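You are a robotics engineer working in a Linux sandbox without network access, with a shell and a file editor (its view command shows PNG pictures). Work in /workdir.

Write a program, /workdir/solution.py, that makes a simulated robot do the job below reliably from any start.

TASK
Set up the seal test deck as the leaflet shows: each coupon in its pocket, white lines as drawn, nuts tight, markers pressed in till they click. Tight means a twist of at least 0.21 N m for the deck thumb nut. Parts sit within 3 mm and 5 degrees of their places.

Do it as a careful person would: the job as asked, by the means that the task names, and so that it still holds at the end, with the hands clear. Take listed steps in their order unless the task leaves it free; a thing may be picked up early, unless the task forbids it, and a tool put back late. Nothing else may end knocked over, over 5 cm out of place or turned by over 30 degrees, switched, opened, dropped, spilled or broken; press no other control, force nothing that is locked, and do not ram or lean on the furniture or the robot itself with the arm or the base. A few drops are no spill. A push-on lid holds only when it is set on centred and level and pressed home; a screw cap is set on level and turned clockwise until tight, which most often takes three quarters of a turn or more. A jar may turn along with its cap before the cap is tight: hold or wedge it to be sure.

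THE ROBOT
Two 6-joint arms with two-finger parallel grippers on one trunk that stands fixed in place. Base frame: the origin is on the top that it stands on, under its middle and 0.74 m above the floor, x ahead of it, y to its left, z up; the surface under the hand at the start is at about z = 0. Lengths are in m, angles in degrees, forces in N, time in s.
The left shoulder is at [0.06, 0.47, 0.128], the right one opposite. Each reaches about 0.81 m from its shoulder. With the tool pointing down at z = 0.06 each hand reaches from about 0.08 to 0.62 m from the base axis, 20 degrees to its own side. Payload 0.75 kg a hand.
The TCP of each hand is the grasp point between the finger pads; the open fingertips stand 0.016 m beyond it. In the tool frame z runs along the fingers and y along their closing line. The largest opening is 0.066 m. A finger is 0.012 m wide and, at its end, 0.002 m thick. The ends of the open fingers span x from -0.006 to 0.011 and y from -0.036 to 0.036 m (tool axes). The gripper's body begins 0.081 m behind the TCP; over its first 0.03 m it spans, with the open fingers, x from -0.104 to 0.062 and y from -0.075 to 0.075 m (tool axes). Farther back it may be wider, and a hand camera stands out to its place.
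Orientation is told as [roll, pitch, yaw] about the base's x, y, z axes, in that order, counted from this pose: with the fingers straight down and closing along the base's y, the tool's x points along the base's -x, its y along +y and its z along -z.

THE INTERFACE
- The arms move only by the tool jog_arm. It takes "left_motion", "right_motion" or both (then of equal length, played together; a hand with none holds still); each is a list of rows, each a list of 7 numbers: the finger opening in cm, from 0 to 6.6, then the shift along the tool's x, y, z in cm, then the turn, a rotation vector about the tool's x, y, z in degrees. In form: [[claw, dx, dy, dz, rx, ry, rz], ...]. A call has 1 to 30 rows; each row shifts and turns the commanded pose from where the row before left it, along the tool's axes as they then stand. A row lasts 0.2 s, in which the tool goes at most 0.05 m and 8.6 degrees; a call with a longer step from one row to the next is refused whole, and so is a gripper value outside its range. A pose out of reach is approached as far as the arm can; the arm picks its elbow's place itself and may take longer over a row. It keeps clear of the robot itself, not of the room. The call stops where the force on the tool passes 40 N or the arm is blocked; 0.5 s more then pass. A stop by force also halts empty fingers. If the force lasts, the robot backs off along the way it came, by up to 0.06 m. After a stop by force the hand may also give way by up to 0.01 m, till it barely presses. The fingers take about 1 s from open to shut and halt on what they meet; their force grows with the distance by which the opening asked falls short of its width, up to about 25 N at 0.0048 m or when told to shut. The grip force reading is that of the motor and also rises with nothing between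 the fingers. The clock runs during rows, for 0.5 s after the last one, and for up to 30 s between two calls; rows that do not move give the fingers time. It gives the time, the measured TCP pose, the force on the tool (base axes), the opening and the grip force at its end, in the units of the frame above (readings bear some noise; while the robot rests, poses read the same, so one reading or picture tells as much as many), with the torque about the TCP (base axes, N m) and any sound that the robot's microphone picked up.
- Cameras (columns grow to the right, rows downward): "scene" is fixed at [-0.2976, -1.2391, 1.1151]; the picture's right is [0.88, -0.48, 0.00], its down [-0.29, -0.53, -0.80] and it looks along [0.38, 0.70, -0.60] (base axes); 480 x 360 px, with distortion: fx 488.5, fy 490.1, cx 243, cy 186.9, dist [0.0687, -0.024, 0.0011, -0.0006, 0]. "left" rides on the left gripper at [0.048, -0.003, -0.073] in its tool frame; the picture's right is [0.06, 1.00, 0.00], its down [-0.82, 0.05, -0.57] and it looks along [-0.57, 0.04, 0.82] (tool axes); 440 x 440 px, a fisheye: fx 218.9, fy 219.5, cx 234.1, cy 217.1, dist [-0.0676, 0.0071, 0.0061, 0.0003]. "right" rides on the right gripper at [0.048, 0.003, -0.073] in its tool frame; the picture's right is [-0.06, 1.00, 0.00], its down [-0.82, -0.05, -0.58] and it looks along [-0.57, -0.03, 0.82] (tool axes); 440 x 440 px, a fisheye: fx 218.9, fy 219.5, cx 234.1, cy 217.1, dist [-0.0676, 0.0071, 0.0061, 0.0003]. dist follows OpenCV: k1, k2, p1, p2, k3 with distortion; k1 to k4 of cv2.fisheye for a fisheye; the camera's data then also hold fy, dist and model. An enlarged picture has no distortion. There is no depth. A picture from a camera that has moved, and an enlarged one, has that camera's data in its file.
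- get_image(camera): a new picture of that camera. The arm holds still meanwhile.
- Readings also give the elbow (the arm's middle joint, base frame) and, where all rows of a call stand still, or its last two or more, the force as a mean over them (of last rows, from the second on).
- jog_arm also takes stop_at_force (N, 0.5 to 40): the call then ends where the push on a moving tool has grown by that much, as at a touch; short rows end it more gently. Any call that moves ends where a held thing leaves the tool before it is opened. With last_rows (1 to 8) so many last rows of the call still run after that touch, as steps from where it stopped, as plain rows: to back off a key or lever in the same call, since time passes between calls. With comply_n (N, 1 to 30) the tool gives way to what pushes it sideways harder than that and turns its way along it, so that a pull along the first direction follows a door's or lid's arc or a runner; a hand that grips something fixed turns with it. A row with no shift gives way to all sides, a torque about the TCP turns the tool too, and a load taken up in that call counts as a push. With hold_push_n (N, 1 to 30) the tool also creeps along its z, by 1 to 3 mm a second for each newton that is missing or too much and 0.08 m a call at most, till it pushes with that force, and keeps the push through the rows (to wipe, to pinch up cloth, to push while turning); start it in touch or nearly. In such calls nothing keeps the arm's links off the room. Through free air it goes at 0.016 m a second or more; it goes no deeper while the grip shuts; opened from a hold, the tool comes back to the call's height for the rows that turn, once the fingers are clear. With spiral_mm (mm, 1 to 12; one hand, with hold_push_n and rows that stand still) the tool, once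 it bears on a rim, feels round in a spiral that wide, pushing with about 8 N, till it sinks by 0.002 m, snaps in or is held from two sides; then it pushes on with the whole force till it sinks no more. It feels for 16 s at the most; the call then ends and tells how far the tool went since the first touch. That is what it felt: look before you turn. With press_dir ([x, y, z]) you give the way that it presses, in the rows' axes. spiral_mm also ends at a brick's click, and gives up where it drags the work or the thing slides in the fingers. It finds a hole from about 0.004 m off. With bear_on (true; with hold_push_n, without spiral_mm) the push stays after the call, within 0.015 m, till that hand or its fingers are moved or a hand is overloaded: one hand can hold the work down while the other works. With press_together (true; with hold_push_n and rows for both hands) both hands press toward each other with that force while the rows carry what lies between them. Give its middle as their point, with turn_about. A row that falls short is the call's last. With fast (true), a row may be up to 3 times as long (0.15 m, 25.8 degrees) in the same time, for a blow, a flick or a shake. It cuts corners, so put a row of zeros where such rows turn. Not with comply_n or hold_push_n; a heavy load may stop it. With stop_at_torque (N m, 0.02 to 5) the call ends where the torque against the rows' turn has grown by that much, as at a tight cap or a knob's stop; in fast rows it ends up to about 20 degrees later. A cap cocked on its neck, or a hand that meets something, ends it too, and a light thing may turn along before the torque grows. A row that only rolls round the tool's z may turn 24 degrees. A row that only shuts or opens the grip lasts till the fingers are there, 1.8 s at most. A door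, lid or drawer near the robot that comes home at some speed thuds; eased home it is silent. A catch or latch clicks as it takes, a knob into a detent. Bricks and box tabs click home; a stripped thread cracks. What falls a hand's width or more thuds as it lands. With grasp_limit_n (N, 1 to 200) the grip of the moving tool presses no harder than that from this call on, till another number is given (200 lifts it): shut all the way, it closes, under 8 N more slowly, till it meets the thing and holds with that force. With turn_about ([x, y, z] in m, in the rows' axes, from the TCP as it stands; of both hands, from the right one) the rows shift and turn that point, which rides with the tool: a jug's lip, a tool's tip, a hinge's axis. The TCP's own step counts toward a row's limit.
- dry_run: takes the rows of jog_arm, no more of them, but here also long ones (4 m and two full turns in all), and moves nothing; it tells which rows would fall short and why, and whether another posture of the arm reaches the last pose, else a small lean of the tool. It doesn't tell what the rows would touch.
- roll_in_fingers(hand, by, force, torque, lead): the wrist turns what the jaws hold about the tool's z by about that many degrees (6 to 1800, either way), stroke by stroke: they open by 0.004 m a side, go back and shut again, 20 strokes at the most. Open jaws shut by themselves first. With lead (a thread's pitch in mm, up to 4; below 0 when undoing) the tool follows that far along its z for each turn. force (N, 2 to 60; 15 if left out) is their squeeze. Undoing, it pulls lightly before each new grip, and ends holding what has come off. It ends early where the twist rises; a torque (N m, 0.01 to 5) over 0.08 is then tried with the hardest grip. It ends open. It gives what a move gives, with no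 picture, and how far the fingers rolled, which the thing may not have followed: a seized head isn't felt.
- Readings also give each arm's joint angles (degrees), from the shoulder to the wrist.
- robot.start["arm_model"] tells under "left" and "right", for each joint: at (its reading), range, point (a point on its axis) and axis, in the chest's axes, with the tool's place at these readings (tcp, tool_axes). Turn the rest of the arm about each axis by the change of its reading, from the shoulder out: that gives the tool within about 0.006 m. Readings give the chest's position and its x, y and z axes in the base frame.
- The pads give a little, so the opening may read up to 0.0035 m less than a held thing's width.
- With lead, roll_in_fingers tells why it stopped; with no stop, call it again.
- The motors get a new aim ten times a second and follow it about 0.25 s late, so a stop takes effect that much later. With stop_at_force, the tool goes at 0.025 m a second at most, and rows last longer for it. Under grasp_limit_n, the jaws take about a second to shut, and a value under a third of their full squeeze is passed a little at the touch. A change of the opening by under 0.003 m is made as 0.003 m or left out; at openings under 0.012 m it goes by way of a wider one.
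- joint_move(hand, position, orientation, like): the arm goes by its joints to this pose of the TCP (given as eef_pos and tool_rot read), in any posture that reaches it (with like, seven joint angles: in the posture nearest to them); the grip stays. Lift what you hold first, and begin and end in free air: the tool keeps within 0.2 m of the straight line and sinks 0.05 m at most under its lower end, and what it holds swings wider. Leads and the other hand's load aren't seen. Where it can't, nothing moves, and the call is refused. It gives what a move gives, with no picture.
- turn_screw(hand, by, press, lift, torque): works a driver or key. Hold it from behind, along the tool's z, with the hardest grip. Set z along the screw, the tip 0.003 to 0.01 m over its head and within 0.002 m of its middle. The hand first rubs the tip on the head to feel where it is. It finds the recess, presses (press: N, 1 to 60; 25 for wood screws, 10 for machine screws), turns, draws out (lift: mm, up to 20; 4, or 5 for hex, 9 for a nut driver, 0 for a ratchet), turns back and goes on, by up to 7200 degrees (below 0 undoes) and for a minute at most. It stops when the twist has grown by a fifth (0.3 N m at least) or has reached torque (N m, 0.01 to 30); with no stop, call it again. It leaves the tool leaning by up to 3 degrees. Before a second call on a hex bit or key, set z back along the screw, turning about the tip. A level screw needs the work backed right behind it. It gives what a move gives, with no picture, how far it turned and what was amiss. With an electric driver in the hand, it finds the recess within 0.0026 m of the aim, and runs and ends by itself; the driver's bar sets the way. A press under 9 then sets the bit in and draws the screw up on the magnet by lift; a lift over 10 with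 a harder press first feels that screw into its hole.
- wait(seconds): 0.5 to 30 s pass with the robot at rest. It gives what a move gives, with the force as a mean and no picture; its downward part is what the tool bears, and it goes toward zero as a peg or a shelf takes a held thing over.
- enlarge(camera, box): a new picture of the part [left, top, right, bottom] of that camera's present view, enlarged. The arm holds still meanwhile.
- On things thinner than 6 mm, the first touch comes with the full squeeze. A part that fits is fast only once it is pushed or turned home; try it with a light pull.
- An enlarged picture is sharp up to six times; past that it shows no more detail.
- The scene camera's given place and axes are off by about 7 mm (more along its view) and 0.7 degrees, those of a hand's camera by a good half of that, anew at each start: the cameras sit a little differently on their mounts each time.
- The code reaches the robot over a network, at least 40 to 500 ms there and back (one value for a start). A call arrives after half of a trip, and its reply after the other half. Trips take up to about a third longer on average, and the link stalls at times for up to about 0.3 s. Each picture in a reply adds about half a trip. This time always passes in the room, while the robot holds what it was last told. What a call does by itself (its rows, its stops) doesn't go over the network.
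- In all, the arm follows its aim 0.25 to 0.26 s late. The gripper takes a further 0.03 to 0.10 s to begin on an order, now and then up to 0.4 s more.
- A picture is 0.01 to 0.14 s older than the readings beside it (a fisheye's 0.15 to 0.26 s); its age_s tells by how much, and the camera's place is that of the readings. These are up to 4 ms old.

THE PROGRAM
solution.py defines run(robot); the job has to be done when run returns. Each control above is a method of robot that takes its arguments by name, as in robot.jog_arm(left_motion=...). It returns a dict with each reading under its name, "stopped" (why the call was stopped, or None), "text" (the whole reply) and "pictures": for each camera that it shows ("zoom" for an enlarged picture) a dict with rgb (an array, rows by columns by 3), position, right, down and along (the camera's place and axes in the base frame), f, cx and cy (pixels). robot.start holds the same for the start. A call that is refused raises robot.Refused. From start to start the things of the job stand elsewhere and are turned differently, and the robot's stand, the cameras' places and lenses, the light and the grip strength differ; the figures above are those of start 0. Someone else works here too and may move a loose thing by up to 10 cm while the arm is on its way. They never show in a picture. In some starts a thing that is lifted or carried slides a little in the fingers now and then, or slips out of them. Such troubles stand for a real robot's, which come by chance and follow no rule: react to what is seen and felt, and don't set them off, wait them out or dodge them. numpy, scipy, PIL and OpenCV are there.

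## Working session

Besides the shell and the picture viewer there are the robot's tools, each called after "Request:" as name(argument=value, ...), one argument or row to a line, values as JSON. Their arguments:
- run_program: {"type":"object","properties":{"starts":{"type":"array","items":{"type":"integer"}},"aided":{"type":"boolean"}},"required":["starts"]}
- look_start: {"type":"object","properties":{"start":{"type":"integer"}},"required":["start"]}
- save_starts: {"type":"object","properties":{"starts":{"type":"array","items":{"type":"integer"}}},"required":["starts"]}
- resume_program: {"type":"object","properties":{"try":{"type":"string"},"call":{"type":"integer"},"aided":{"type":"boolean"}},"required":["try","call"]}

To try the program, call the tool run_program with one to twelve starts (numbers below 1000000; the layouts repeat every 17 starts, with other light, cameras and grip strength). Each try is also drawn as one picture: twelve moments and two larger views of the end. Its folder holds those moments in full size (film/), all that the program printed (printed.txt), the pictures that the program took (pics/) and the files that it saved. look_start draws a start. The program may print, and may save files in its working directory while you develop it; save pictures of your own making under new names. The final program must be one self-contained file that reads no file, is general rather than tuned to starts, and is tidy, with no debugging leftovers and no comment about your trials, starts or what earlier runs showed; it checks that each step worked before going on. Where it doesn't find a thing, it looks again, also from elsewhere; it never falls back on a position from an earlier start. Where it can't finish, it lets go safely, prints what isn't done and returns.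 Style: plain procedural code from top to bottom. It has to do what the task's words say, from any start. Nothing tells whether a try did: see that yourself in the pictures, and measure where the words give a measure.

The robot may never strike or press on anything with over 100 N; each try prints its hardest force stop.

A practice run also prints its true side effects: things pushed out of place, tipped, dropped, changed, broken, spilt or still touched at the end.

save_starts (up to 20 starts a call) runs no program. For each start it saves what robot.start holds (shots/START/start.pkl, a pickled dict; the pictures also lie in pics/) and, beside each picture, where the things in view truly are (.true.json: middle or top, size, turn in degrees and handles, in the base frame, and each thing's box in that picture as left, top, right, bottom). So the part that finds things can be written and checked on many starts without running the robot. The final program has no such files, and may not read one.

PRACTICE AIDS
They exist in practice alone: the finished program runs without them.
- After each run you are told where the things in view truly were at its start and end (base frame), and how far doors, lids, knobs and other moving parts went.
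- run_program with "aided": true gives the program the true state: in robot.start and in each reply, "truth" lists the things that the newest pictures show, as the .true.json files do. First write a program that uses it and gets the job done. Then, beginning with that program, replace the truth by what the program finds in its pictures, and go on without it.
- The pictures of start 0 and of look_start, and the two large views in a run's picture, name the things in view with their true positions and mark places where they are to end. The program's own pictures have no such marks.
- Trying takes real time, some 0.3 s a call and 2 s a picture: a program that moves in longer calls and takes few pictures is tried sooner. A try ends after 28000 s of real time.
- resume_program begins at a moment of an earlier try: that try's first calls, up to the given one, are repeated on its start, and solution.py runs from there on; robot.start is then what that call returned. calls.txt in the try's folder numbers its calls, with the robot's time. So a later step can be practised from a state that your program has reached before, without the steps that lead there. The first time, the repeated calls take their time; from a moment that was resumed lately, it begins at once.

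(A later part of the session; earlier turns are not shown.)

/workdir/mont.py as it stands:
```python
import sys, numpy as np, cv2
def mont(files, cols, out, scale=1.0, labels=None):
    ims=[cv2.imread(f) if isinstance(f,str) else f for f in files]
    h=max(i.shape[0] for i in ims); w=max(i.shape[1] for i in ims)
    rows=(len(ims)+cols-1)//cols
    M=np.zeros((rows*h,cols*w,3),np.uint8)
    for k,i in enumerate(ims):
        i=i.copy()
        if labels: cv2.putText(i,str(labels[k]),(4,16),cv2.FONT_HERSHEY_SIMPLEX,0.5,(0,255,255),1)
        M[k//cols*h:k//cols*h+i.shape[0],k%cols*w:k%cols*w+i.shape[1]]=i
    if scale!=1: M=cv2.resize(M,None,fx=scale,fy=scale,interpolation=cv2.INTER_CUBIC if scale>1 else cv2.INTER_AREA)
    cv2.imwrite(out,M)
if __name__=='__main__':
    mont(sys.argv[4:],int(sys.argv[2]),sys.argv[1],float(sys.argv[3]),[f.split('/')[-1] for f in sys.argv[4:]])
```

Request:
run_program(
  starts=[92,93,94,95,96,97,98,99,100,101,102,106],
)

```text
start 92: the program ran to its end; ended at 1206 s after 761 calls; force stops 0; side effects: none; picture: runs/034_start92/film.png
truly, at the start (base frame, m): deck plate middle [0.39, 0.038, 0.021], turned -90.0 degrees; ramp coupon middle [0.483, 0.423, 0.028], turned -23.0 degrees; dome coupon middle [0.38, -0.284, 0.026], turned -90.0 degrees; barrel coupon middle [0.36, 0.339, 0.027], turned -90.0 degrees; step coupon middle [0.196, -0.188, 0.019], turned -50.0 degrees; groove coupon middle [0.334, -0.213, 0.026], turned -47.0 degrees; flat coupon middle [0.466, 0.347, 0.023], turned 111.0 degrees; ridge coupon middle [0.457, -0.175, 0.027], turned -58.0 degrees; cone coupon middle [0.27, 0.185, 0.019], turned 3.0 degrees; clamp bar middle [0.4, -0.366, 0.043], turned 168.0 degrees; deck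 thumb nut middle [0.323, 0.235, 0.022], turned -94.0 degrees; tracking marker middle [0.433, 0.492, 0.008], turned 106.0 degrees; deck thumb nut middle [0.162, 0.223, 0.014], turned -158.0 degrees; tracking marker middle [0.405, 0.236, 0.015], turned -134.0 degrees; coupon board middle [0.37, 0.349, 0.011], turned -90.0 degrees; red hose plug middle [0.354, 0.542, 0.015], turned -180.0 degrees
truly, at the end (base frame, m): deck plate middle [0.386, 0.041, 0.021], turned -89.0 degrees; ramp coupon middle [0.418, 0.129, 0.032], turned -89.0 degrees; dome coupon middle [0.42, 0.07, 0.03], turned -179.0 degrees; barrel coupon middle [0.421, 0.013, 0.031], turned -89.0 degrees; step coupon middle [0.422, -0.046, 0.031], turned 1.0 degrees; groove coupon middle [0.35, 0.126, 0.03], turned 91.0 degrees; flat coupon middle [0.352, 0.069, 0.027], turned 1.0 degrees; ridge coupon middle [0.353, 0.011, 0.031], turned -179.0 degrees; cone coupon middle [0.354, -0.047, 0.031], turned -89.0 degrees; clamp bar middle [0.386, 0.041, 0.047], turned 91.0 degrees; deck thumb nut middle [0.389, -0.101, 0.043], turned 179.0 degrees; tracking marker middle [0.335, -0.102, 0.042], turned -176.0 degrees; deck thumb nut middle [0.384, 0.183, 0.043], turned 10.0 degrees; tracking marker middle [0.438, 0.184, 0.042], turned 108.0 degrees; teal t-shirt middle [0.353, -0.537, 0.036], its own corners (two of the hem, then the upper outer ends) [[0.358, -0.616, 0.005], [0.349, -0.544, 0.005], [0.451, -0.488, 0.005], [0.276, -0.592, 0.005]], the middle of its top edge [0.376, -0.453, 0.009], 20% lying open; soft goods tote middle [0.362, -0.54, 0.045], turned -90.0 degrees

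start 93: the program ran to its end; ended at 1290 s after 817 calls; force stops 0; side effects: none; picture: runs/034_start93/film.png
truly, at the start (base frame, m): deck plate middle [0.41, -0.015, 0.021], turned -89.0 degrees; ramp coupon middle [0.632, 0.286, 0.02], turned 133.0 degrees; dome coupon middle [0.362, -0.34, 0.026], turned -87.0 degrees; barrel coupon middle [0.36, 0.289, 0.027], turned -90.0 degrees; step coupon middle [0.437, -0.257, 0.027], turned -132.0 degrees; groove coupon middle [0.194, -0.27, 0.022], turned -29.0 degrees; flat coupon middle [0.327, 0.366, 0.023], turned -62.0 degrees; ridge coupon middle [0.455, -0.331, 0.027], turned -16.0 degrees; cone coupon middle [0.438, 0.36, 0.027], turned 153.0 degrees; clamp bar middle [0.356, -0.415, 0.043], turned 3.0 degrees; deck thumb nut middle [0.164, 0.365, 0.014], turned 70.0 degrees; tracking marker middle [0.562, 0.406, 0.011], turned -9.0 degrees; deck thumb nut middle [0.203, 0.202, 0.014], turned -54.0 degrees; tracking marker middle [0.25, 0.366, 0.016], turned 179.0 degrees; clamp board middle [0.351, -0.33, 0.008], turned -87.0 degrees; deck leaflet middle [0.614, 0.002, 0.133], turned -90.0 degrees
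truly, at the end (base frame, m): deck plate middle [0.409, -0.015, 0.021], turned -89.0 degrees; ramp coupon middle [0.442, 0.072, 0.032], turned -89.0 degrees; dome coupon middle [0.443, 0.014, 0.03], turned 91.0 degrees; barrel coupon middle [0.443, -0.044, 0.031], turned -89.0 degrees; step coupon middle [0.444, -0.102, 0.031], turned 1.0 degrees; groove coupon middle [0.374, 0.071, 0.03], turned -89.0 degrees; flat coupon middle [0.375, 0.014, 0.027], turned 91.0 degrees; ridge coupon middle [0.375, -0.045, 0.031], turned -179.0 degrees; cone coupon middle [0.376, -0.102, 0.031], turned -89.0 degrees; clamp bar middle [0.41, -0.015, 0.047], turned -89.0 degrees; deck thumb nut middle [0.411, -0.157, 0.043], turned -171.0 degrees; tracking marker middle [0.357, -0.158, 0.042], turned -26.0 degrees; deck thumb nut middle [0.407, 0.127, 0.043], turned -110.0 degrees; tracking marker middle [0.461, 0.127, 0.042], turned 96.0 degrees; yellow hose plug middle [0.305, 0.49, 0.015], turned 180.0 degrees; yellow hose plug middle [0.343, 0.486, 0.015], turned -147.0 degrees

start 94: the program ran to its end; ended at 1601 s after 822 calls; force stops 0; side effects: none; picture: runs/034_start94/film.png
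truly, at the start (base frame, m): deck plate middle [0.388, -0.012, 0.021], turned -89.0 degrees; ramp coupon middle [0.438, 0.405, 0.028], turned -137.0 degrees; dome coupon middle [0.376, -0.324, 0.026], turned -90.0 degrees; barrel coupon middle [0.338, 0.283, 0.027], turned -91.0 degrees; step coupon middle [0.422, -0.222, 0.027], turned 105.0 degrees; groove coupon middle [0.301, -0.226, 0.026], turned -55.0 degrees; flat coupon middle [0.34, 0.363, 0.023], turned -91.0 degrees; ridge coupon middle [0.08, -0.177, 0.019], turned -144.0 degrees; cone coupon middle [0.433, 0.227, 0.027], turned 103.0 degrees; clamp bar middle [0.367, -0.399, 0.043], turned 0.0 degrees; deck thumb nut middle [0.232, 0.284, 0.022], turned -56.0 degrees; tracking marker middle [0.273, 0.389, 0.016], turned -142.0 degrees; deck thumb nut middle [0.204, 0.4, 0.012], turned -85.0 degrees; tracking marker middle [0.487, 0.284, 0.013], turned -46.0 degrees; coupon board middle [0.348, 0.293, 0.011], turned -91.0 degrees; deck leaflet middle [0.618, -0.025, 0.133], turned -90.0 degrees
truly, at the end (base frame, m): deck plate middle [0.387, -0.012, 0.021], turned -89.0 degrees; ramp coupon middle [0.42, 0.076, 0.032], turned -90.0 degrees; dome coupon middle [0.422, 0.017, 0.03], turned -89.0 degrees; barrel coupon middle [0.422, -0.04, 0.031], turned -89.0 degrees; step coupon middle [0.423, -0.098, 0.031], turned 1.0 degrees; groove coupon middle [0.352, 0.075, 0.03], turned 91.0 degrees; flat coupon middle [0.353, 0.017, 0.027], turned -179.0 degrees; ridge coupon middle [0.354, -0.042, 0.031], turned -179.0 degrees; cone coupon middle [0.354, -0.099, 0.031], turned 1.0 degrees; clamp bar middle [0.387, -0.012, 0.047], turned -89.0 degrees; deck thumb nut middle [0.386, 0.13, 0.043],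 turned -176.0 degrees; tracking marker middle [0.44, 0.131, 0.042], turned 81.0 degrees; deck thumb nut middle [0.389, -0.154, 0.043], turned -17.0 degrees; tracking marker middle [0.335, -0.154, 0.042], turned -155.0 degrees; red hose plug middle [0.316, 0.492, 0.015], turned 0.0 degrees; yellow hose plug middle [0.282, 0.492, 0.015], turned -178.0 degrees

start 95: the program ran to its end; ended at 1826 s after 1028 calls; force stops 0; side effects: none; picture: runs/034_start95/film.png
truly, at the start (base frame, m): deck plate middle [0.39, 0.088, 0.021], turned -90.0 degrees; ramp coupon middle [0.243, 0.366, 0.028], turned 177.0 degrees; dome coupon middle [0.38, -0.234, 0.026], turned -90.0 degrees; barrel coupon middle [0.36, 0.389, 0.027], turned -90.0 degrees; step coupon middle [0.373, -0.148, 0.027], turned -45.0 degrees; groove coupon middle [0.207, -0.203, 0.018], turned -32.0 degrees; flat coupon middle [0.26, 0.256, 0.019], turned -9.0 degrees; ridge coupon middle [0.457, -0.14, 0.027], turned -115.0 degrees; cone coupon middle [0.479, 0.385, 0.027], turned -11.0 degrees; clamp bar middle [0.266, -0.36, 0.031], turned -180.0 degrees; deck thumb nut middle [0.402, 0.534, 0.014], turned -177.0 degrees; tracking marker middle [0.358, 0.464, 0.016], turned -131.0 degrees; deck thumb nut middle [0.587, 0.457, 0.014], turned 154.0 degrees; tracking marker middle [0.208, 0.266, 0.008], turned 91.0 degrees; coupon board middle [0.37, 0.399, 0.011], turned -90.0 degrees; clamp board middle [0.37, -0.224, 0.008], turned -90.0 degrees
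truly, at the end (base frame, m): deck plate middle [0.39, 0.088, 0.021], turned -90.0 degrees; ramp coupon middle [0.424, 0.175, 0.032], turned -90.0 degrees; dome coupon middle [0.424, 0.117, 0.03], turned 180.0 degrees; barrel coupon middle [0.424, 0.059, 0.031], turned 90.0 degrees; step coupon middle [0.424, 0.001, 0.031], turned 0.0 degrees; groove coupon middle [0.356, 0.175, 0.03], turned -90.0 degrees; flat coupon middle [0.355, 0.117, 0.027], turned -90.0 degrees; ridge coupon middle [0.356, 0.059, 0.031], turned 0.0 degrees; cone coupon middle [0.355, 0.001, 0.031], turned 180.0 degrees; clamp bar middle [0.389, 0.089, 0.047], turned -90.0 degrees; deck thumb nut middle [0.39, -0.054, 0.043], turned -50.0 degrees; tracking marker middle [0.444, 0.23, 0.042], turned 103.0 degrees; deck thumb nut middle [0.39, 0.23, 0.043], turned 51.0 degrees; tracking marker middle [0.336, -0.054, 0.042], turned -80.0 degrees; teal t-shirt middle [0.353, -0.487, 0.036], its own corners (two of the hem, then the upper outer ends) [[0.357, -0.567, 0.005], [0.349, -0.494, 0.005], [0.451, -0.438, 0.005], [0.276, -0.542, 0.005]], the middle of its top edge [0.376, -0.403, 0.009], 20% lying open; soft goods tote middle [0.362, -0.49, 0.045], turned -90.0 degrees

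start 96: the program ran to its end; ended at 1290 s after 739 calls; force stops 0; side effects: none; picture: runs/034_start96/film.png
truly, at the start (base frame, m): deck plate middle [0.376, -0.013, 0.021], turned -89.0 degrees; ramp coupon middle [0.499, 0.395, 0.028], turned -83.0 degrees; dome coupon middle [0.38, -0.334, 0.026], turned -90.0 degrees; barrel coupon middle [0.36, 0.289, 0.027], turned -90.0 degrees; step coupon middle [0.467, -0.327, 0.027], turned 151.0 degrees; groove coupon middle [0.299, -0.228, 0.026], turned -160.0 degrees; flat coupon middle [0.36, 0.369, 0.023], turned -90.0 degrees; ridge coupon middle [0.45, -0.222, 0.027], turned 75.0 degrees; cone coupon middle [0.487, 0.302, 0.027], turned -117.0 degrees; clamp bar middle [0.37, -0.409, 0.043], turned 0.0 degrees; deck thumb nut middle [0.416, 0.325, 0.022], turned -127.0 degrees; tracking marker middle [0.206, 0.425, 0.008], turned -165.0 degrees; deck thumb nut middle [0.376, 0.435, 0.014], turned 63.0 degrees; tracking marker middle [0.282, 0.258, 0.016], turned 51.0 degrees; coupon board middle [0.37, 0.299, 0.011], turned -90.0 degrees; deck leaflet middle [0.612, -0.009, 0.133], turned -92.0 degrees
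truly, at the end (base frame, m): deck plate middle [0.376, -0.013, 0.021], turned -89.0 degrees; ramp coupon middle [0.409, 0.075, 0.032], turned -89.0 degrees; dome coupon middle [0.409, 0.016, 0.03], turned 90.0 degrees; barrel coupon middle [0.41, -0.042, 0.031], turned -89.0 degrees; step coupon middle [0.41, -0.1, 0.031], turned 1.0 degrees; groove coupon middle [0.341, 0.073, 0.03], turned -89.0 degrees; flat coupon middle [0.341, 0.016, 0.027], turned -89.0 degrees; ridge coupon middle [0.342, -0.043, 0.031], turned 1.0 degrees; cone coupon middle [0.343, -0.101, 0.031], turned 91.0 degrees; clamp bar middle [0.375, -0.014, 0.047], turned -89.0 degrees; deck thumb nut middle [0.377, -0.155, 0.043], turned -16.0 degrees; tracking marker middle [0.428, 0.13, 0.042], turned 88.0 degrees; deck thumb nut middle [0.374, 0.129, 0.043], turned 22.0 degrees; tracking marker middle [0.323, -0.155, 0.042], turned -178.0 degrees; red hose plug middle [0.316, 0.492, 0.015], turned 0.0 degrees; yellow hose plug middle [0.282, 0.492, 0.015], turned -178.0 degrees

start 97: the program ran to its end; ended at 1363 s after 783 calls; force stops 0; side effects: none; picture: runs/034_start97/film.png
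truly, at the start (base frame, m): deck plate middle [0.395, -0.006, 0.021], turned -93.0 degrees; ramp coupon middle [0.62, 0.27, 0.02], turned -11.0 degrees; dome coupon middle [0.358, -0.349, 0.026], turned -87.0 degrees; barrel coupon middle [0.36, 0.289, 0.027], turned -90.0 degrees; step coupon middle [0.315, -0.266, 0.027], turned -15.0 degrees; groove coupon middle [0.233, -0.279, 0.026], turned -108.0 degrees; flat coupon middle [0.221, 0.268, 0.02], turned -170.0 degrees; ridge coupon middle [0.413, -0.243, 0.027], turned 145.0 degrees; cone coupon middle [0.385, 0.214, 0.027], turned -6.0 degrees; clamp bar middle [0.352, -0.425, 0.043], turned 3.0 degrees; deck thumb nut middle [0.457, 0.385, 0.022], turned 163.0 degrees; tracking marker middle [0.35, 0.426, 0.013], turned 124.0 degrees; deck thumb nut middle [0.275, 0.128, 0.014], turned -177.0 degrees; tracking marker middle [0.303, 0.253, 0.016], turned 122.0 degrees; coupon board middle [0.37, 0.299, 0.011], turned -90.0 degrees; deck leaflet middle [0.615, -0.014, 0.133], turned -92.0 degrees
truly, at the end (base frame, m): deck plate middle [0.395, -0.006, 0.021], turned -93.0 degrees; ramp coupon middle [0.433, 0.079, 0.032], turned -93.0 degrees; dome coupon middle [0.43, 0.021, 0.03], turned 87.0 degrees; barrel coupon middle [0.427, -0.037, 0.031], turned -93.0 degrees; step coupon middle [0.423, -0.095, 0.031], turned -3.0 degrees; groove coupon middle [0.366, 0.083, 0.03], turned 86.0 degrees; flat coupon middle [0.362, 0.025, 0.027], turned 177.0 degrees; ridge coupon middle [0.359, -0.034, 0.031], turned 177.0 degrees; cone coupon middle [0.355, -0.09, 0.031], turned 177.0 degrees; clamp bar middle [0.394, -0.005, 0.047], turned -93.0 degrees; deck thumb nut middle [0.387, -0.148, 0.043], turned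 -154.0 degrees; tracking marker middle [0.457, 0.133, 0.042], turned 99.0 degrees; deck thumb nut middle [0.403, 0.136, 0.043], turned 71.0 degrees; tracking marker middle [0.333, -0.145, 0.042], turned 9.0 degrees; red hose plug middle [0.316, 0.492, 0.015], turned 0.0 degrees; teal t-shirt middle [0.353, -0.587, 0.036], its own corners (two of the hem, then the upper outer ends) [[0.357, -0.667, 0.005], [0.349, -0.594, 0.005], [0.451, -0.538, 0.005], [0.276, -0.642, 0.005]], the middle of its top edge [0.376, -0.503, 0.009], 20% lying open

start 98: the program ran to its end; ended at 1440 s after 930 calls; force stops 0; side effects: none; picture: runs/034_start98/film.png
truly, at the start (base frame, m): deck plate middle [0.381, -0.013, 0.021], turned -92.0 degrees; ramp coupon middle [0.487, 0.309, 0.028], turned -50.0 degrees; dome coupon middle [0.365, -0.354, 0.026], turned -89.0 degrees; barrel coupon middle [0.36, 0.289, 0.027], turned -90.0 degrees; step coupon middle [0.341, -0.28, 0.027], turned -80.0 degrees; groove coupon middle [0.202, -0.342, 0.023], turned -122.0 degrees; flat coupon middle [0.252, 0.232, 0.023], turned 77.0 degrees; ridge coupon middle [0.196, -0.247, 0.023], turned 35.0 degrees; cone coupon middle [0.357, 0.382, 0.027], turned -169.0 degrees; clamp bar middle [0.383, -0.458, 0.038], turned 2.0 degrees; deck thumb nut middle [0.213, 0.127, 0.014], turned -148.0 degrees; tracking marker middle [0.302, 0.344, 0.016], turned -45.0 degrees; deck thumb nut middle [0.225, 0.412, 0.012], turned 145.0 degrees; tracking marker middle [0.195, 0.375, 0.008], turned -158.0 degrees; coupon board middle [0.37, 0.299, 0.011], turned -90.0 degrees; deck leaflet middle [0.62, 0.016, 0.133], turned -91.0 degrees
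truly, at the end (base frame, m): deck plate middle [0.38, -0.013, 0.021], turned -92.0 degrees; ramp coupon middle [0.418, 0.073, 0.032], turned -92.0 degrees; dome coupon middle [0.415, 0.014, 0.03], turned -92.0 degrees; barrel coupon middle [0.413, -0.043, 0.031], turned -92.0 degrees; step coupon middle [0.41, -0.102, 0.031], turned -2.0 degrees; groove coupon middle [0.35, 0.075, 0.03], turned 88.0 degrees; flat coupon middle [0.347, 0.018, 0.027], turned -2.0 degrees; ridge coupon middle [0.345, -0.041, 0.031], turned -2.0 degrees; cone coupon middle [0.342, -0.098, 0.031], turned 88.0 degrees; clamp bar middle [0.38, -0.013, 0.047], turned 87.0 degrees; deck thumb nut middle [0.386, 0.129, 0.043], turned 17.0 degrees; tracking marker middle [0.32, -0.153, 0.042], turned -105.0 degrees; deck thumb nut middle [0.374, -0.155, 0.043], turned -125.0 degrees; tracking marker middle [0.44, 0.126, 0.042], turned -142.0 degrees; yellow hose plug middle [0.282, 0.492, 0.015], turned -178.0 degrees; red hose plug middle [0.316, 0.492, 0.015], turned 0.0 degrees

start 99: the program ran to its end; ended at 1196 s after 742 calls; force stops 0; side effects: none; picture: runs/034_start99/film.png
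truly, at the start (base frame, m): deck plate middle [0.387, -0.013, 0.021], turned -88.0 degrees; ramp coupon middle [0.109, 0.291, 0.02], turned -99.0 degrees; dome coupon middle [0.38, -0.334, 0.026], turned -90.0 degrees; barrel coupon middle [0.36, 0.289, 0.027], turned -90.0 degrees; step coupon middle [0.373, -0.253, 0.027], turned 28.0 degrees; groove coupon middle [0.3, -0.334, 0.026], turned 0.0 degrees; flat coupon middle [0.527, 0.294, 0.019], turned 41.0 degrees; ridge coupon middle [0.483, -0.266, 0.027], turned 28.0 degrees; cone coupon middle [0.619, 0.279, 0.019], turned 61.0 degrees; clamp bar middle [0.198, -0.265, 0.027], turned -91.0 degrees; deck thumb nut middle [0.243, 0.295, 0.022], turned -128.0 degrees; tracking marker middle [0.273, 0.203, 0.016], turned -172.0 degrees; deck thumb nut middle [0.329, 0.405, 0.022], turned -85.0 degrees; tracking marker middle [0.443, 0.3, 0.016], turned 107.0 degrees; deck leaflet middle [0.612, -0.002, 0.133], turned -89.0 degrees; coupon board middle [0.37, 0.299, 0.011], turned -90.0 degrees
truly, at the end (base frame, m): deck plate middle [0.384, -0.011, 0.021], turned -88.0 degrees; ramp coupon middle [0.414, 0.077, 0.032], turned -88.0 degrees; dome coupon middle [0.417, 0.018, 0.03], turned -88.0 degrees; barrel coupon middle [0.419, -0.039, 0.031], turned -88.0 degrees; step coupon middle [0.421, -0.097, 0.031], turned 2.0 degrees; groove coupon middle [0.347, 0.074, 0.03], turned -88.0 degrees; flat coupon middle [0.349, 0.017, 0.027], turned -88.0 degrees; ridge coupon middle [0.351, -0.042, 0.031], turned -178.0 degrees; cone coupon middle [0.353, -0.1, 0.031], turned 2.0 degrees; clamp bar middle [0.383, -0.012, 0.047], turned 92.0 degrees; deck thumb nut middle [0.379, 0.131, 0.043], turned -138.0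 degrees; tracking marker middle [0.433, 0.133, 0.042], turned 58.0 degrees; deck thumb nut middle [0.389, -0.153, 0.043], turned 120.0 degrees; tracking marker middle [0.335, -0.155, 0.042], turned 124.0 degrees; red hose plug middle [0.316, 0.492, 0.015], turned 0.0 degrees; yellow hose plug middle [0.282, 0.492, 0.015], turned -178.0 degrees

start 100: the program ran to its end; ended at 1358 s after 750 calls; force stops 0; side effects: none; picture: runs/034_start100/film.png
truly, at the start (base frame, m): deck plate middle [0.378, -0.009, 0.021], turned -91.0 degrees; ramp coupon middle [0.359, 0.37, 0.028], turned -128.0 degrees; dome coupon middle [0.38, -0.334, 0.026], turned -90.0 degrees; barrel coupon middle [0.36, 0.289, 0.027], turned -90.0 degrees; step coupon middle [0.338, -0.261, 0.027], turned 149.0 degrees; groove coupon middle [0.212, -0.268, 0.022], turned -42.0 degrees; flat coupon middle [0.281, 0.343, 0.023], turned 154.0 degrees; ridge coupon middle [0.426, -0.223, 0.027], turned 162.0 degrees; cone coupon middle [0.477, 0.307, 0.027], turned -63.0 degrees; clamp bar middle [0.37, -0.409, 0.043], turned 0.0 degrees; deck thumb nut middle [0.178, 0.159, 0.014], turned 7.0 degrees; deck thumb nut middle [0.227, 0.161, 0.014], turned -83.0 degrees; tracking marker middle [0.301, 0.247, 0.016], turned -156.0 degrees; coupon board middle [0.37, 0.299, 0.011], turned -90.0 degrees; deck leaflet middle [0.613, -0.007, 0.133], turned -92.0 degrees; red hose plug middle [0.354, 0.492, 0.015], turned -180.0 degrees
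truly, at the end (base frame, m): deck plate middle [0.378, -0.009, 0.021], turned -91.0 degrees; ramp coupon middle [0.413, 0.077, 0.032], turned -91.0 degrees; dome coupon middle [0.412, 0.019, 0.03], turned -1.0 degrees; barrel coupon middle [0.411, -0.038, 0.031], turned -91.0 degrees; step coupon middle [0.41, -0.097, 0.031], turned -1.0 degrees; groove coupon middle [0.344, 0.078, 0.03], turned -91.0 degrees; flat coupon middle [0.344, 0.021, 0.027], turned 89.0 degrees; ridge coupon middle [0.343, -0.038, 0.031], turned -1.0 degrees; cone coupon middle [0.342, -0.095, 0.031], turned -91.0 degrees; clamp bar middle [0.377, -0.01, 0.047], turned -91.0 degrees; deck thumb nut middle [0.375, -0.151, 0.043], turned 160.0 degrees; tracking marker middle [0.321, -0.15, 0.042], turned -95.0 degrees; deck thumb nut middle [0.38, 0.133, 0.043], turned -69.0 degrees; tracking marker middle [0.434, 0.132, 0.042], turned 64.0 degrees; teal t-shirt middle [0.353, -0.587, 0.036], its own corners (two of the hem, then the upper outer ends) [[0.357, -0.667, 0.005], [0.349, -0.594, 0.005], [0.451, -0.538, 0.005], [0.276, -0.642, 0.005]], the middle of its top edge [0.376, -0.503, 0.009], 20% lying open; soft goods tote middle [0.362, -0.59, 0.045], turned -90.0 degrees

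start 101: the program ran to its end; ended at 1303 s after 851 calls; force stops 0; side effects: none; picture: runs/034_start101/film.png
truly, at the start (base frame, m): deck plate middle [0.399, -0.014, 0.021], turned -89.0 degrees; ramp coupon middle [0.605, 0.3, 0.02], turned 18.0 degrees; dome coupon middle [0.367, -0.345, 0.026], turned -87.0 degrees; barrel coupon middle [0.36, 0.289, 0.027], turned -90.0 degrees; step coupon middle [0.194, -0.241, 0.023], turned 51.0 degrees; groove coupon middle [0.246, -0.348, 0.026], turned -23.0 degrees; flat coupon middle [0.249, 0.169, 0.021], turned -176.0 degrees; ridge coupon middle [0.443, -0.23, 0.027], turned 102.0 degrees; cone coupon middle [0.291, 0.418, 0.027], turned 31.0 degrees; clamp bar middle [0.362, -0.421, 0.043], turned 3.0 degrees; deck thumb nut middle [0.378, 0.233, 0.022], turned 137.0 degrees; tracking marker middle [0.463, 0.332, 0.016], turned 138.0 degrees; deck thumb nut middle [0.356, 0.377, 0.022], turned -89.0 degrees; tracking marker middle [0.526, 0.288, 0.008], turned 30.0 degrees; deck leaflet middle [0.617, -0.019, 0.133], turned -92.0 degrees; coupon board middle [0.37, 0.299, 0.011], turned -90.0 degrees
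truly, at the end (base frame, m): deck plate middle [0.397, -0.015, 0.021], turned -90.0 degrees; ramp coupon middle [0.43, 0.073, 0.032], turned -90.0 degrees; dome coupon middle [0.431, 0.014, 0.03], turned -180.0 degrees; barrel coupon middle [0.431, -0.043, 0.031], turned 90.0 degrees; step coupon middle [0.431, -0.102, 0.031], turned 0.0 degrees; groove coupon middle [0.362, 0.072, 0.03], turned -90.0 degrees; flat coupon middle [0.363, 0.015, 0.027], turned -89.0 degrees; ridge coupon middle [0.363, -0.044, 0.031], turned 0.0 degrees; cone coupon middle [0.363, -0.101, 0.031], turned -180.0 degrees; clamp bar middle [0.397, -0.015, 0.047], turned -90.0 degrees; deck thumb nut middle [0.397, 0.127, 0.043], turned -87.0 degrees; tracking marker middle [0.451, 0.128, 0.042], turned 61.0 degrees; deck thumb nut middle [0.398, -0.157, 0.043], turned 145.0 degrees; tracking marker middle [0.344, -0.157, 0.042], turned 110.0 degrees; red hose plug middle [0.316, 0.492, 0.015], turned 0.0 degrees; red hose plug middle [0.354, 0.492, 0.015], turned -180.0 degrees

start 102: the program ran to its end; ended at 1308 s after 784 calls; force stops 0; side effects: none; picture: runs/034_start102/film.png
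truly, at the start (base frame, m): deck plate middle [0.38, -0.016, 0.021], turned -87.0 degrees; ramp coupon middle [0.318, 0.436, 0.025], turned -94.0 degrees; dome coupon middle [0.365, -0.339, 0.026], turned -90.0 degrees; barrel coupon middle [0.36, 0.289, 0.027], turned -90.0 degrees; step coupon middle [0.382, -0.252, 0.027], turned 75.0 degrees; groove coupon middle [0.3, -0.257, 0.026], turned 101.0 degrees; flat coupon middle [0.439, 0.325, 0.023], turned -32.0 degrees; ridge coupon middle [0.228, -0.269, 0.027], turned 170.0 degrees; cone coupon middle [0.291, 0.198, 0.027], turned 152.0 degrees; clamp bar middle [0.356, -0.414, 0.043], turned 0.0 degrees; deck thumb nut middle [0.551, 0.285, 0.014], turned 168.0 degrees; tracking marker middle [0.248, 0.367, 0.016], turned -156.0 degrees; deck thumb nut middle [0.187, 0.185, 0.014], turned -32.0 degrees; tracking marker middle [0.478, 0.386, 0.016], turned -50.0 degrees; coupon board middle [0.37, 0.299, 0.011], turned -90.0 degrees; blue hose plug middle [0.388, 0.492, 0.015], turned -177.0 degrees
truly, at the end (base frame, m): deck plate middle [0.377, -0.016, 0.021], turned -87.0 degrees; ramp coupon middle [0.406, 0.073, 0.032], turned -87.0 degrees; dome coupon middle [0.409, 0.014, 0.03], turned -87.0 degrees; barrel coupon middle [0.412, -0.043, 0.031], turned -87.0 degrees; step coupon middle [0.415, -0.102, 0.031], turned 3.0 degrees; groove coupon middle [0.339, 0.068, 0.03], turned 93.0 degrees; flat coupon middle [0.342, 0.011, 0.027], turned 3.0 degrees; ridge coupon middle [0.344, -0.047, 0.031], turned -177.0 degrees; cone coupon middle [0.348, -0.105, 0.031], turned 3.0 degrees; clamp bar middle [0.377, -0.016, 0.047], turned -87.0 degrees; deck thumb nut middle [0.385, -0.158, 0.043],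 turned 143.0 degrees; tracking marker middle [0.331, -0.161, 0.042], turned -175.0 degrees; deck thumb nut middle [0.37, 0.125, 0.043], turned 164.0 degrees; tracking marker middle [0.424, 0.128, 0.042], turned 82.0 degrees; yellow hose plug middle [0.282, 0.492, 0.015], turned -178.0 degrees; red hose plug middle [0.316, 0.492, 0.015], turned 0.0 degrees

start 106: the program ran to its end; ended at 1209 s after 730 calls; force stops 0; side effects: none; picture: runs/034_start106/film.png
truly, at the start (base frame, m): deck plate middle [0.391, -0.006, 0.021], turned -89.0 degrees; ramp coupon middle [0.21, 0.196, 0.024], turned 151.0 degrees; dome coupon middle [0.38, -0.334, 0.026], turned -90.0 degrees; barrel coupon middle [0.36, 0.289, 0.027], turned -90.0 degrees; step coupon middle [0.307, -0.358, 0.027], turned 180.0 degrees; groove coupon middle [0.201, -0.237, 0.018], turned 13.0 degrees; flat coupon middle [0.244, 0.281, 0.023], turned -14.0 degrees; ridge coupon middle [0.409, -0.217, 0.027], turned -175.0 degrees; cone coupon middle [0.525, 0.248, 0.023], turned -79.0 degrees; clamp bar middle [0.37, -0.409, 0.043], turned 0.0 degrees; deck thumb nut middle [0.351, 0.428, 0.014], turned 97.0 degrees; tracking marker middle [0.419, 0.35, 0.016], turned 5.0 degrees; deck thumb nut middle [0.54, 0.359, 0.014], turned 45.0 degrees; tracking marker middle [0.319, 0.353, 0.016], turned -18.0 degrees; deck leaflet middle [0.61, -0.01, 0.133], turned -91.0 degrees; coupon board middle [0.37, 0.299, 0.011], turned -90.0 degrees
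truly, at the end (base frame, m): deck plate middle [0.383, -0.009, 0.021], turned -92.0 degrees; ramp coupon middle [0.421, 0.077, 0.032], turned -92.0 degrees; dome coupon middle [0.418, 0.018, 0.03], turned 178.0 degrees; barrel coupon middle [0.416, -0.039, 0.031], turned -92.0 degrees; step coupon middle [0.414, -0.097, 0.031], turned -2.0 degrees; groove coupon middle [0.352, 0.079, 0.03], turned -92.0 degrees; flat coupon middle [0.35, 0.021, 0.027], turned -2.0 degrees; ridge coupon middle [0.348, -0.037, 0.031], turned 178.0 degrees; cone coupon middle [0.347, -0.094, 0.031], turned -92.0 degrees; clamp bar middle [0.384, -0.009, 0.047], turned -92.0 degrees; deck thumb nut middle [0.378, -0.151, 0.043], turned -22.0 degrees; tracking marker middle [0.442, 0.131, 0.042], turned 82.0 degrees; deck thumb nut middle [0.388, 0.133, 0.043], turned -126.0 degrees; tracking marker middle [0.325, -0.149, 0.042], turned -102.0 degrees; red hose plug middle [0.316, 0.492, 0.015], turned 0.0 degrees; yellow hose plug middle [0.282, 0.492, 0.015], turned -178.0 degrees
```

View /workdir/runs/034_start95/film.png

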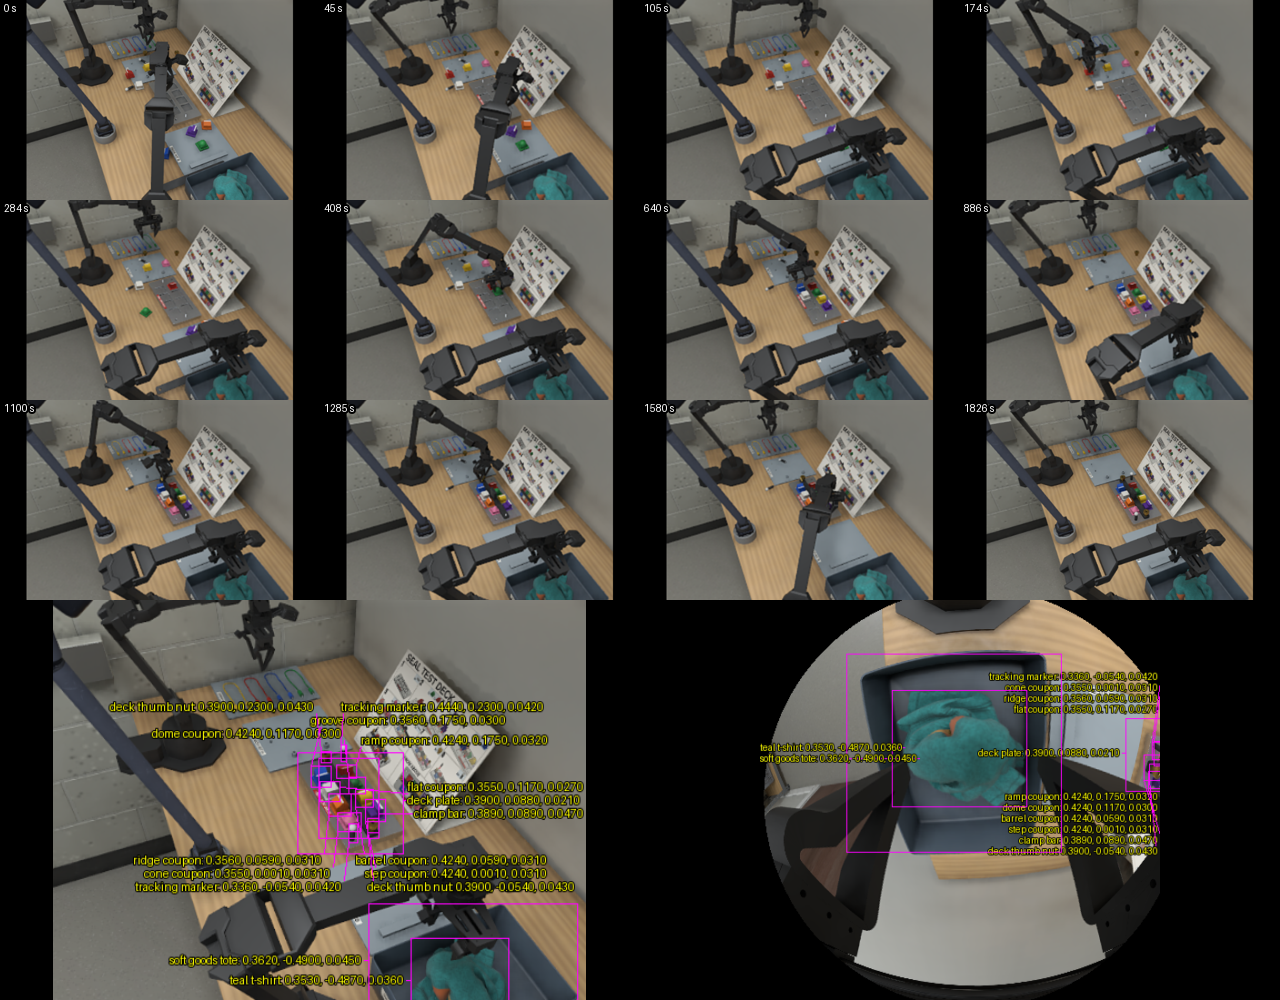

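```bash
cd /workdir; export OMP_NUM_THREADS=1; python3 - <<'P'
import glob,os,cv2,numpy as np
from mont import mont
ims=[];lab=[]
for run in sorted(glob.glob('runs/034_*')):
    fs=sorted([f for f in glob.glob(run+'/pics/*.png') if not os.path.basename(f).startswith('000_')],key=lambda f:int(os.path.basename(f).split('_')[0]))
    calls=[l.split() for l in open(run+'/calls.txt') if l[0].isdigit()]
    pc=[c for c in calls if c[-1] in('get_image','enlarge')]
    s=''.join('z' if 'zoom' in f else os.path.basename(f).split('_')[1][0] for f in fs)
    import re
    found=[m for m in re.finditer('[lr]{20,}',s) if m.start()>30]
    print(run,len(fs),len(pc),[(m.start(),len(m.group()),pc[m.start()][:2]) for m in found])
    for m in found:
        a=m.end()-23
        k=m.start()
        print('   ',s[k-8:m.end()+4], [c[0]+':'+c[-1][:3] for c in calls if int(pc[k-1][0])<=int(c[0])<=int(pc[k+1][0])])
        wides=[i for i in range(k-8,m.end()-22) if s[i]!='z'][-2:]
        after=[i for i in range(m.end()-1,m.end()+4) if s[i]!='z'][:1]
        for i in wides+after:
            im=cv2.rotate(cv2.imread(fs[i]),cv2.ROTATE_180); ims.append(np.clip(im*min(2.5,255/np.percentile(im,98)),0,255).astype(np.uint8)); lab.append('%s call %s'%(run[-3:],pc[i][0]))
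mont(ims,3,'v/a.png',0.75,lab)
P
```

```text
runs/034_start100 119 119 []
runs/034_start101 123 123 []
runs/034_start102 148 148 [(100, 23, ['487', '775.3'])]
    zzlzlzlzlllllllllllrrrrrrrrrrrlzlzr ['472:enl', '473:jog', '474:jog', '475:jog', '476:jog', '477:jog', '478:jog', '479:jog', '480:jog', '481:jog', '482:jog', '483:jog', '484:jog', '485:jog', '486:jog', '487:get', '488:jog', '489:get']
runs/034_start106 122 122 []
runs/034_start92 125 125 []
runs/034_start93 146 146 [(114, 23, ['717', '1099.8'])]
    lzlzlzrzlllllllllllrrrrrrrrrrrlzlzr ['697:enl', '698:jog', '699:jog', '700:jog', '701:jog', '702:jog', '703:jog', '704:jog', '705:jog', '706:jog', '707:jog', '708:jog', '709:jog', '710:jog', '711:jog', '712:jog', '713:jog', '714:jog', '715:jog', '716:jog', '717:get', '718:jog', '719:get']
runs/034_start94 130 130 []
runs/034_start95 195 195 [(46, 23, ['127', '262.6']), (126, 23, ['431', '828.0'])]
    lzrzrzlzlllllllllllrrrrrrrrrrrlzlzl ['115:enl', '116:jog', '117:jog', '118:jog', '119:jog', '120:jog', '121:jog', '122:jog', '123:jog', '124:jog', '125:jog', '126:jog', '127:get', '128:jog', '129:get']
    lzlzrzzzlllllllllllrrrrrrrrrrrrzzzr ['420:enl', '421:jog', '422:jog', '423:jog', '424:jog', '425:jog', '426:jog', '427:jog', '428:jog', '429:jog', '430:jog', '431:get', '432:jog', '433:get']
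runs/034_start96 127 127 []
runs/034_start97 145 145 [(36, 23, ['90', '197.1'])]
    rrrrrrlzlllllllllllrrrrrrrrrrrlzlzl ['74:enl', '75:jog', '76:jog', '77:jog', '78:jog', '79:jog', '80:jog', '81:jog', '82:jog', '83:jog', '84:jog', '85:jog', '86:jog', '87:jog', '88:jog', '89:jog', '90:get', '91:jog', '92:get']
runs/034_start98 128 128 []
runs/034_start99 121 121 []
```

View /workdir/v/a.png

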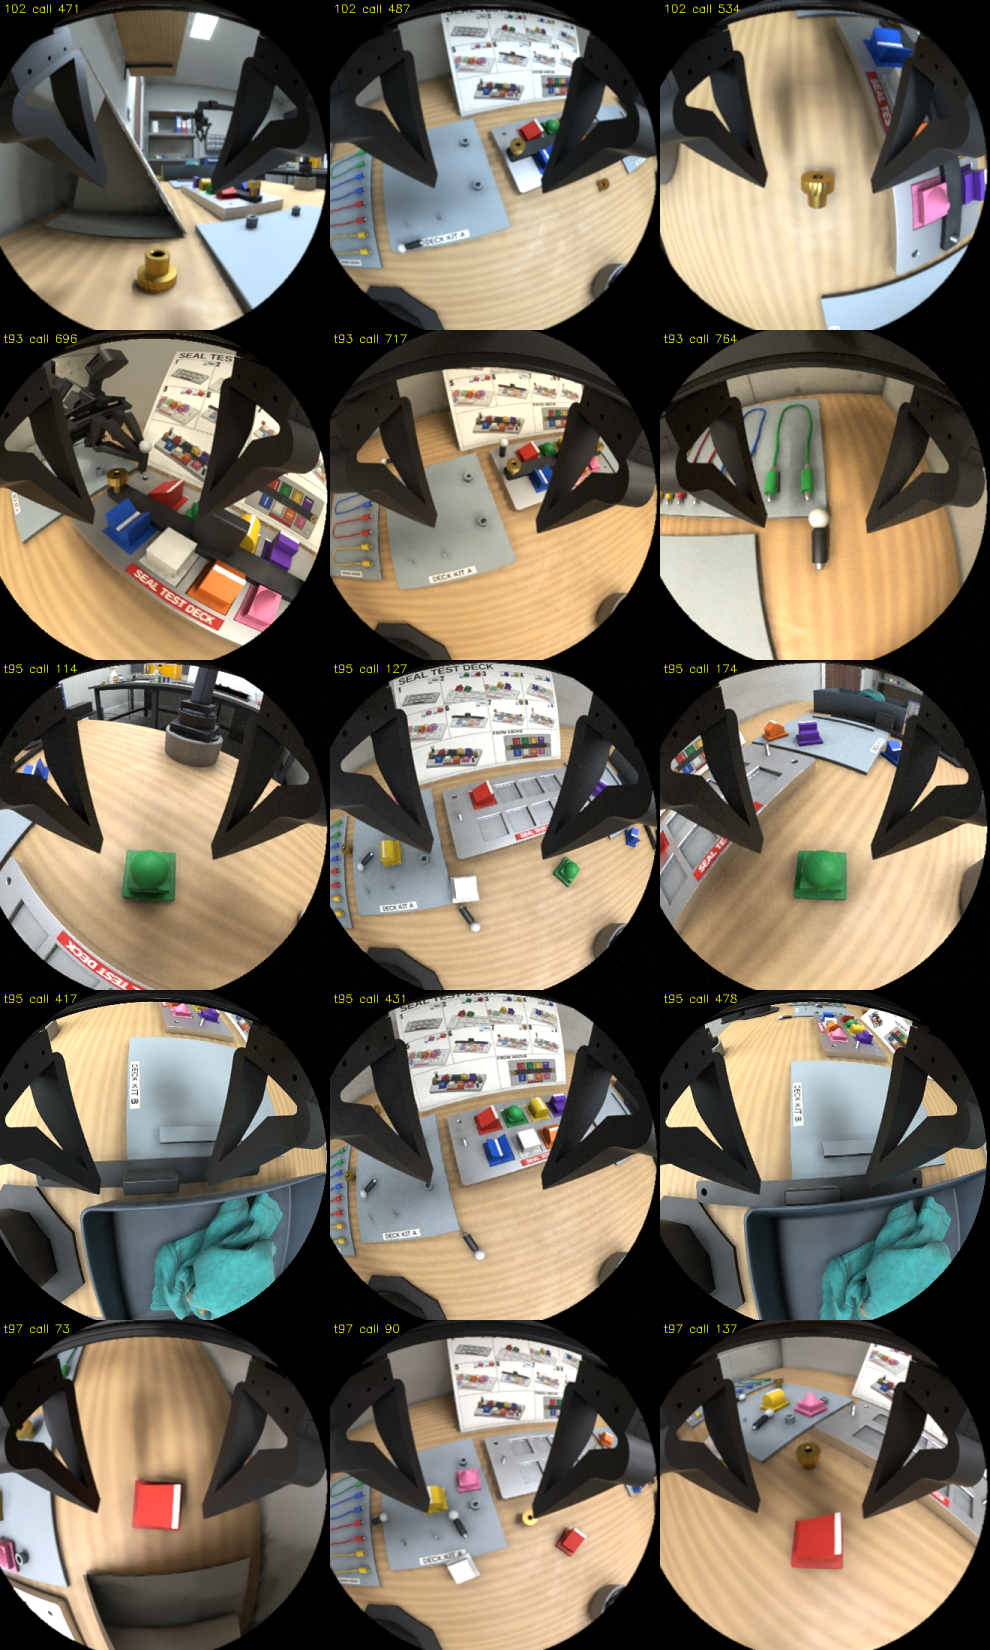

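```bash
cd /workdir; sed -n '475,490p' runs/034_start102/calls.txt | tr '\n' ';'; echo; sed -n '700,720p' runs/034_start93/calls.txt | tr '\n' ';'; echo; sed -n '115,130p' runs/034_start95/calls.txt | tr '\n' ';'; echo; sed -n '420,434p' runs/034_start95/calls.txt | tr '\n' ';'; echo; sed -n '74,92p' runs/034_start97/calls.txt | tr '\n' ';'
```

```text
475 750.0 s jog_arm;476 751.0 s jog_arm;477 752.8 s jog_arm;478 754.0 s jog_arm;479 755.7 s jog_arm;480 757.5 s jog_arm;481 764.2 s jog_arm;482 765.8 s jog_arm;483 767.4 s jog_arm;484 769.2 s jog_arm;485 770.8 s jog_arm;486 775.2 s jog_arm;487 775.3 s get_image;488 779.6 s jog_arm;489 779.7 s get_image;490 783.0 s jog_arm;
700 1069.1 s jog_arm;701 1070.1 s jog_arm;702 1071.0 s jog_arm;703 1072.2 s jog_arm;704 1073.8 s jog_arm;705 1076.0 s jog_arm;706 1077.3 s jog_arm;707 1079.0 s jog_arm;708 1080.8 s jog_arm;709 1083.0 s jog_arm;710 1084.3 s jog_arm;711 1085.5 s jog_arm;712 1086.6 s jog_arm;713 1088.4 s jog_arm;714 1090.1 s jog_arm;715 1094.4 s jog_arm;716 1099.7 s jog_arm;717 1099.8 s get_image;718 1104.0 s jog_arm;719 1104.0 s get_image;720 1107.2 s jog_arm;
115 240.6 s enlarge;116 242.5 s jog_arm;117 244.0 s jog_arm;118 245.9 s jog_arm;119 247.0 s jog_arm;120 248.7 s jog_arm;121 250.6 s jog_arm;122 251.9 s jog_arm;123 253.9 s jog_arm;124 255.8 s jog_arm;125 257.3 s jog_arm;126 262.4 s jog_arm;127 262.6 s get_image;128 267.1 s jog_arm;129 267.3 s get_image;130 270.8 s jog_arm;
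420 806.3 s enlarge;421 808.7 s jog_arm;422 810.6 s jog_arm;423 812.1 s jog_arm;424 814.0 s jog_arm;425 815.6 s jog_arm;426 817.7 s jog_arm;427 819.6 s jog_arm;428 821.0 s jog_arm;429 825.1 s jog_arm;430 827.8 s jog_arm;431 828.0 s get_image;432 832.5 s jog_arm;433 832.7 s get_image;434 836.1 s jog_arm;
74 167.7 s enlarge;75 169.8 s jog_arm;76 171.1 s jog_arm;77 173.0 s jog_arm;78 174.3 s jog_arm;79 175.4 s jog_arm;80 176.5 s jog_arm;81 177.7 s jog_arm;82 178.7 s jog_arm;83 180.4 s jog_arm;84 182.3 s jog_arm;85 188.2 s jog_arm;86 190.3 s jog_arm;87 192.3 s jog_arm;88 194.0 s jog_arm;89 196.9 s jog_arm;90 197.1 s get_image;91 201.6 s jog_arm;92 201.8 s get_image;
```

```bash
cd /workdir; cp solution.py final.py; cp solution.py old/final_034.py; cat > solution.py <<'P'
def run(robot):
    s = robot.start
    print([l for l in s["text"].split("\n") if "stop" in l or "heard" in l or "reach" in l])
    for h in ("left", "right"):
        print(h, s[h + "_eef_pos"], s[h + "_gripper_width"], s[h + "_gripper_force"])
P
```

```text
(no output)
```

Request:
resume_program(
  try="034_start97",
  call=85,
)

```text
start 97: the program ran to its end; ended at 188 s after 0 calls; force stops 0; side effects: none; picture: runs/035_start97/film.png
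truly, at the start (base frame, m): deck plate middle [0.395, -0.006, 0.021], turned -93.0 degrees; ramp coupon middle [0.62, 0.27, 0.02], turned -11.0 degrees; dome coupon middle [0.358, -0.349, 0.026], turned -87.0 degrees; barrel coupon middle [0.36, 0.289, 0.027], turned -90.0 degrees; step coupon middle [0.315, -0.266, 0.027], turned -15.0 degrees; groove coupon middle [0.233, -0.279, 0.026], turned -108.0 degrees; flat coupon middle [0.221, 0.268, 0.02], turned -170.0 degrees; ridge coupon middle [0.413, -0.243, 0.027], turned 145.0 degrees; cone coupon middle [0.385, 0.214, 0.027], turned -6.0 degrees; clamp bar middle [0.352, -0.425, 0.043], turned 3.0 degrees; deck thumb nut middle [0.457, 0.385, 0.022], turned 163.0 degrees; tracking marker middle [0.35, 0.426, 0.013], turned 124.0 degrees; deck thumb nut middle [0.275, 0.128, 0.014], turned -177.0 degrees; tracking marker middle [0.303, 0.253, 0.016], turned 122.0 degrees; coupon board middle [0.37, 0.299, 0.011], turned -90.0 degrees; deck leaflet middle [0.615, -0.014, 0.133], turned -92.0 degrees
truly, at the end (base frame, m): deck plate middle [0.395, -0.006, 0.021], turned -93.0 degrees; ramp coupon middle [0.201, 0.058, 0.02], turned -55.0 degrees; dome coupon middle [0.358, -0.349, 0.026], turned -87.0 degrees; barrel coupon middle [0.36, 0.289, 0.027], turned -90.0 degrees; step coupon middle [0.315, -0.266, 0.027], turned -15.0 degrees; groove coupon middle [0.233, -0.279, 0.026], turned -108.0 degrees; flat coupon middle [0.221, 0.268, 0.02], turned -170.0 degrees; ridge coupon middle [0.413, -0.243, 0.027], turned 145.0 degrees; cone coupon middle [0.385, 0.214, 0.027], turned -6.0 degrees; clamp bar middle [0.352, -0.425, 0.043], turned 3.0 degrees; deck thumb nut middle [0.457, 0.385, 0.022],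 turned 163.0 degrees; tracking marker middle [0.35, 0.426, 0.013], turned 124.0 degrees; deck thumb nut middle [0.275, 0.128, 0.014], turned -177.0 degrees; tracking marker middle [0.303, 0.253, 0.016], turned 122.0 degrees; teal t-shirt middle [0.353, -0.587, 0.036], its own corners (two of the hem, then the upper outer ends) [[0.357, -0.667, 0.005], [0.349, -0.594, 0.005], [0.451, -0.538, 0.005], [0.276, -0.642, 0.005]], the middle of its top edge [0.376, -0.503, 0.009], 20% lying open; soft goods tote middle [0.362, -0.59, 0.045], turned -90.0 degrees
['heard: thud', 'stopped in row 26 (left hand): the held thing left the tool; the commanded pose is now the measured one']
left [0.2033, 0.0656, 0.0962] 0.0 21.4
right [0.3008, -0.4688, 0.238] 0.0661 0.2
```

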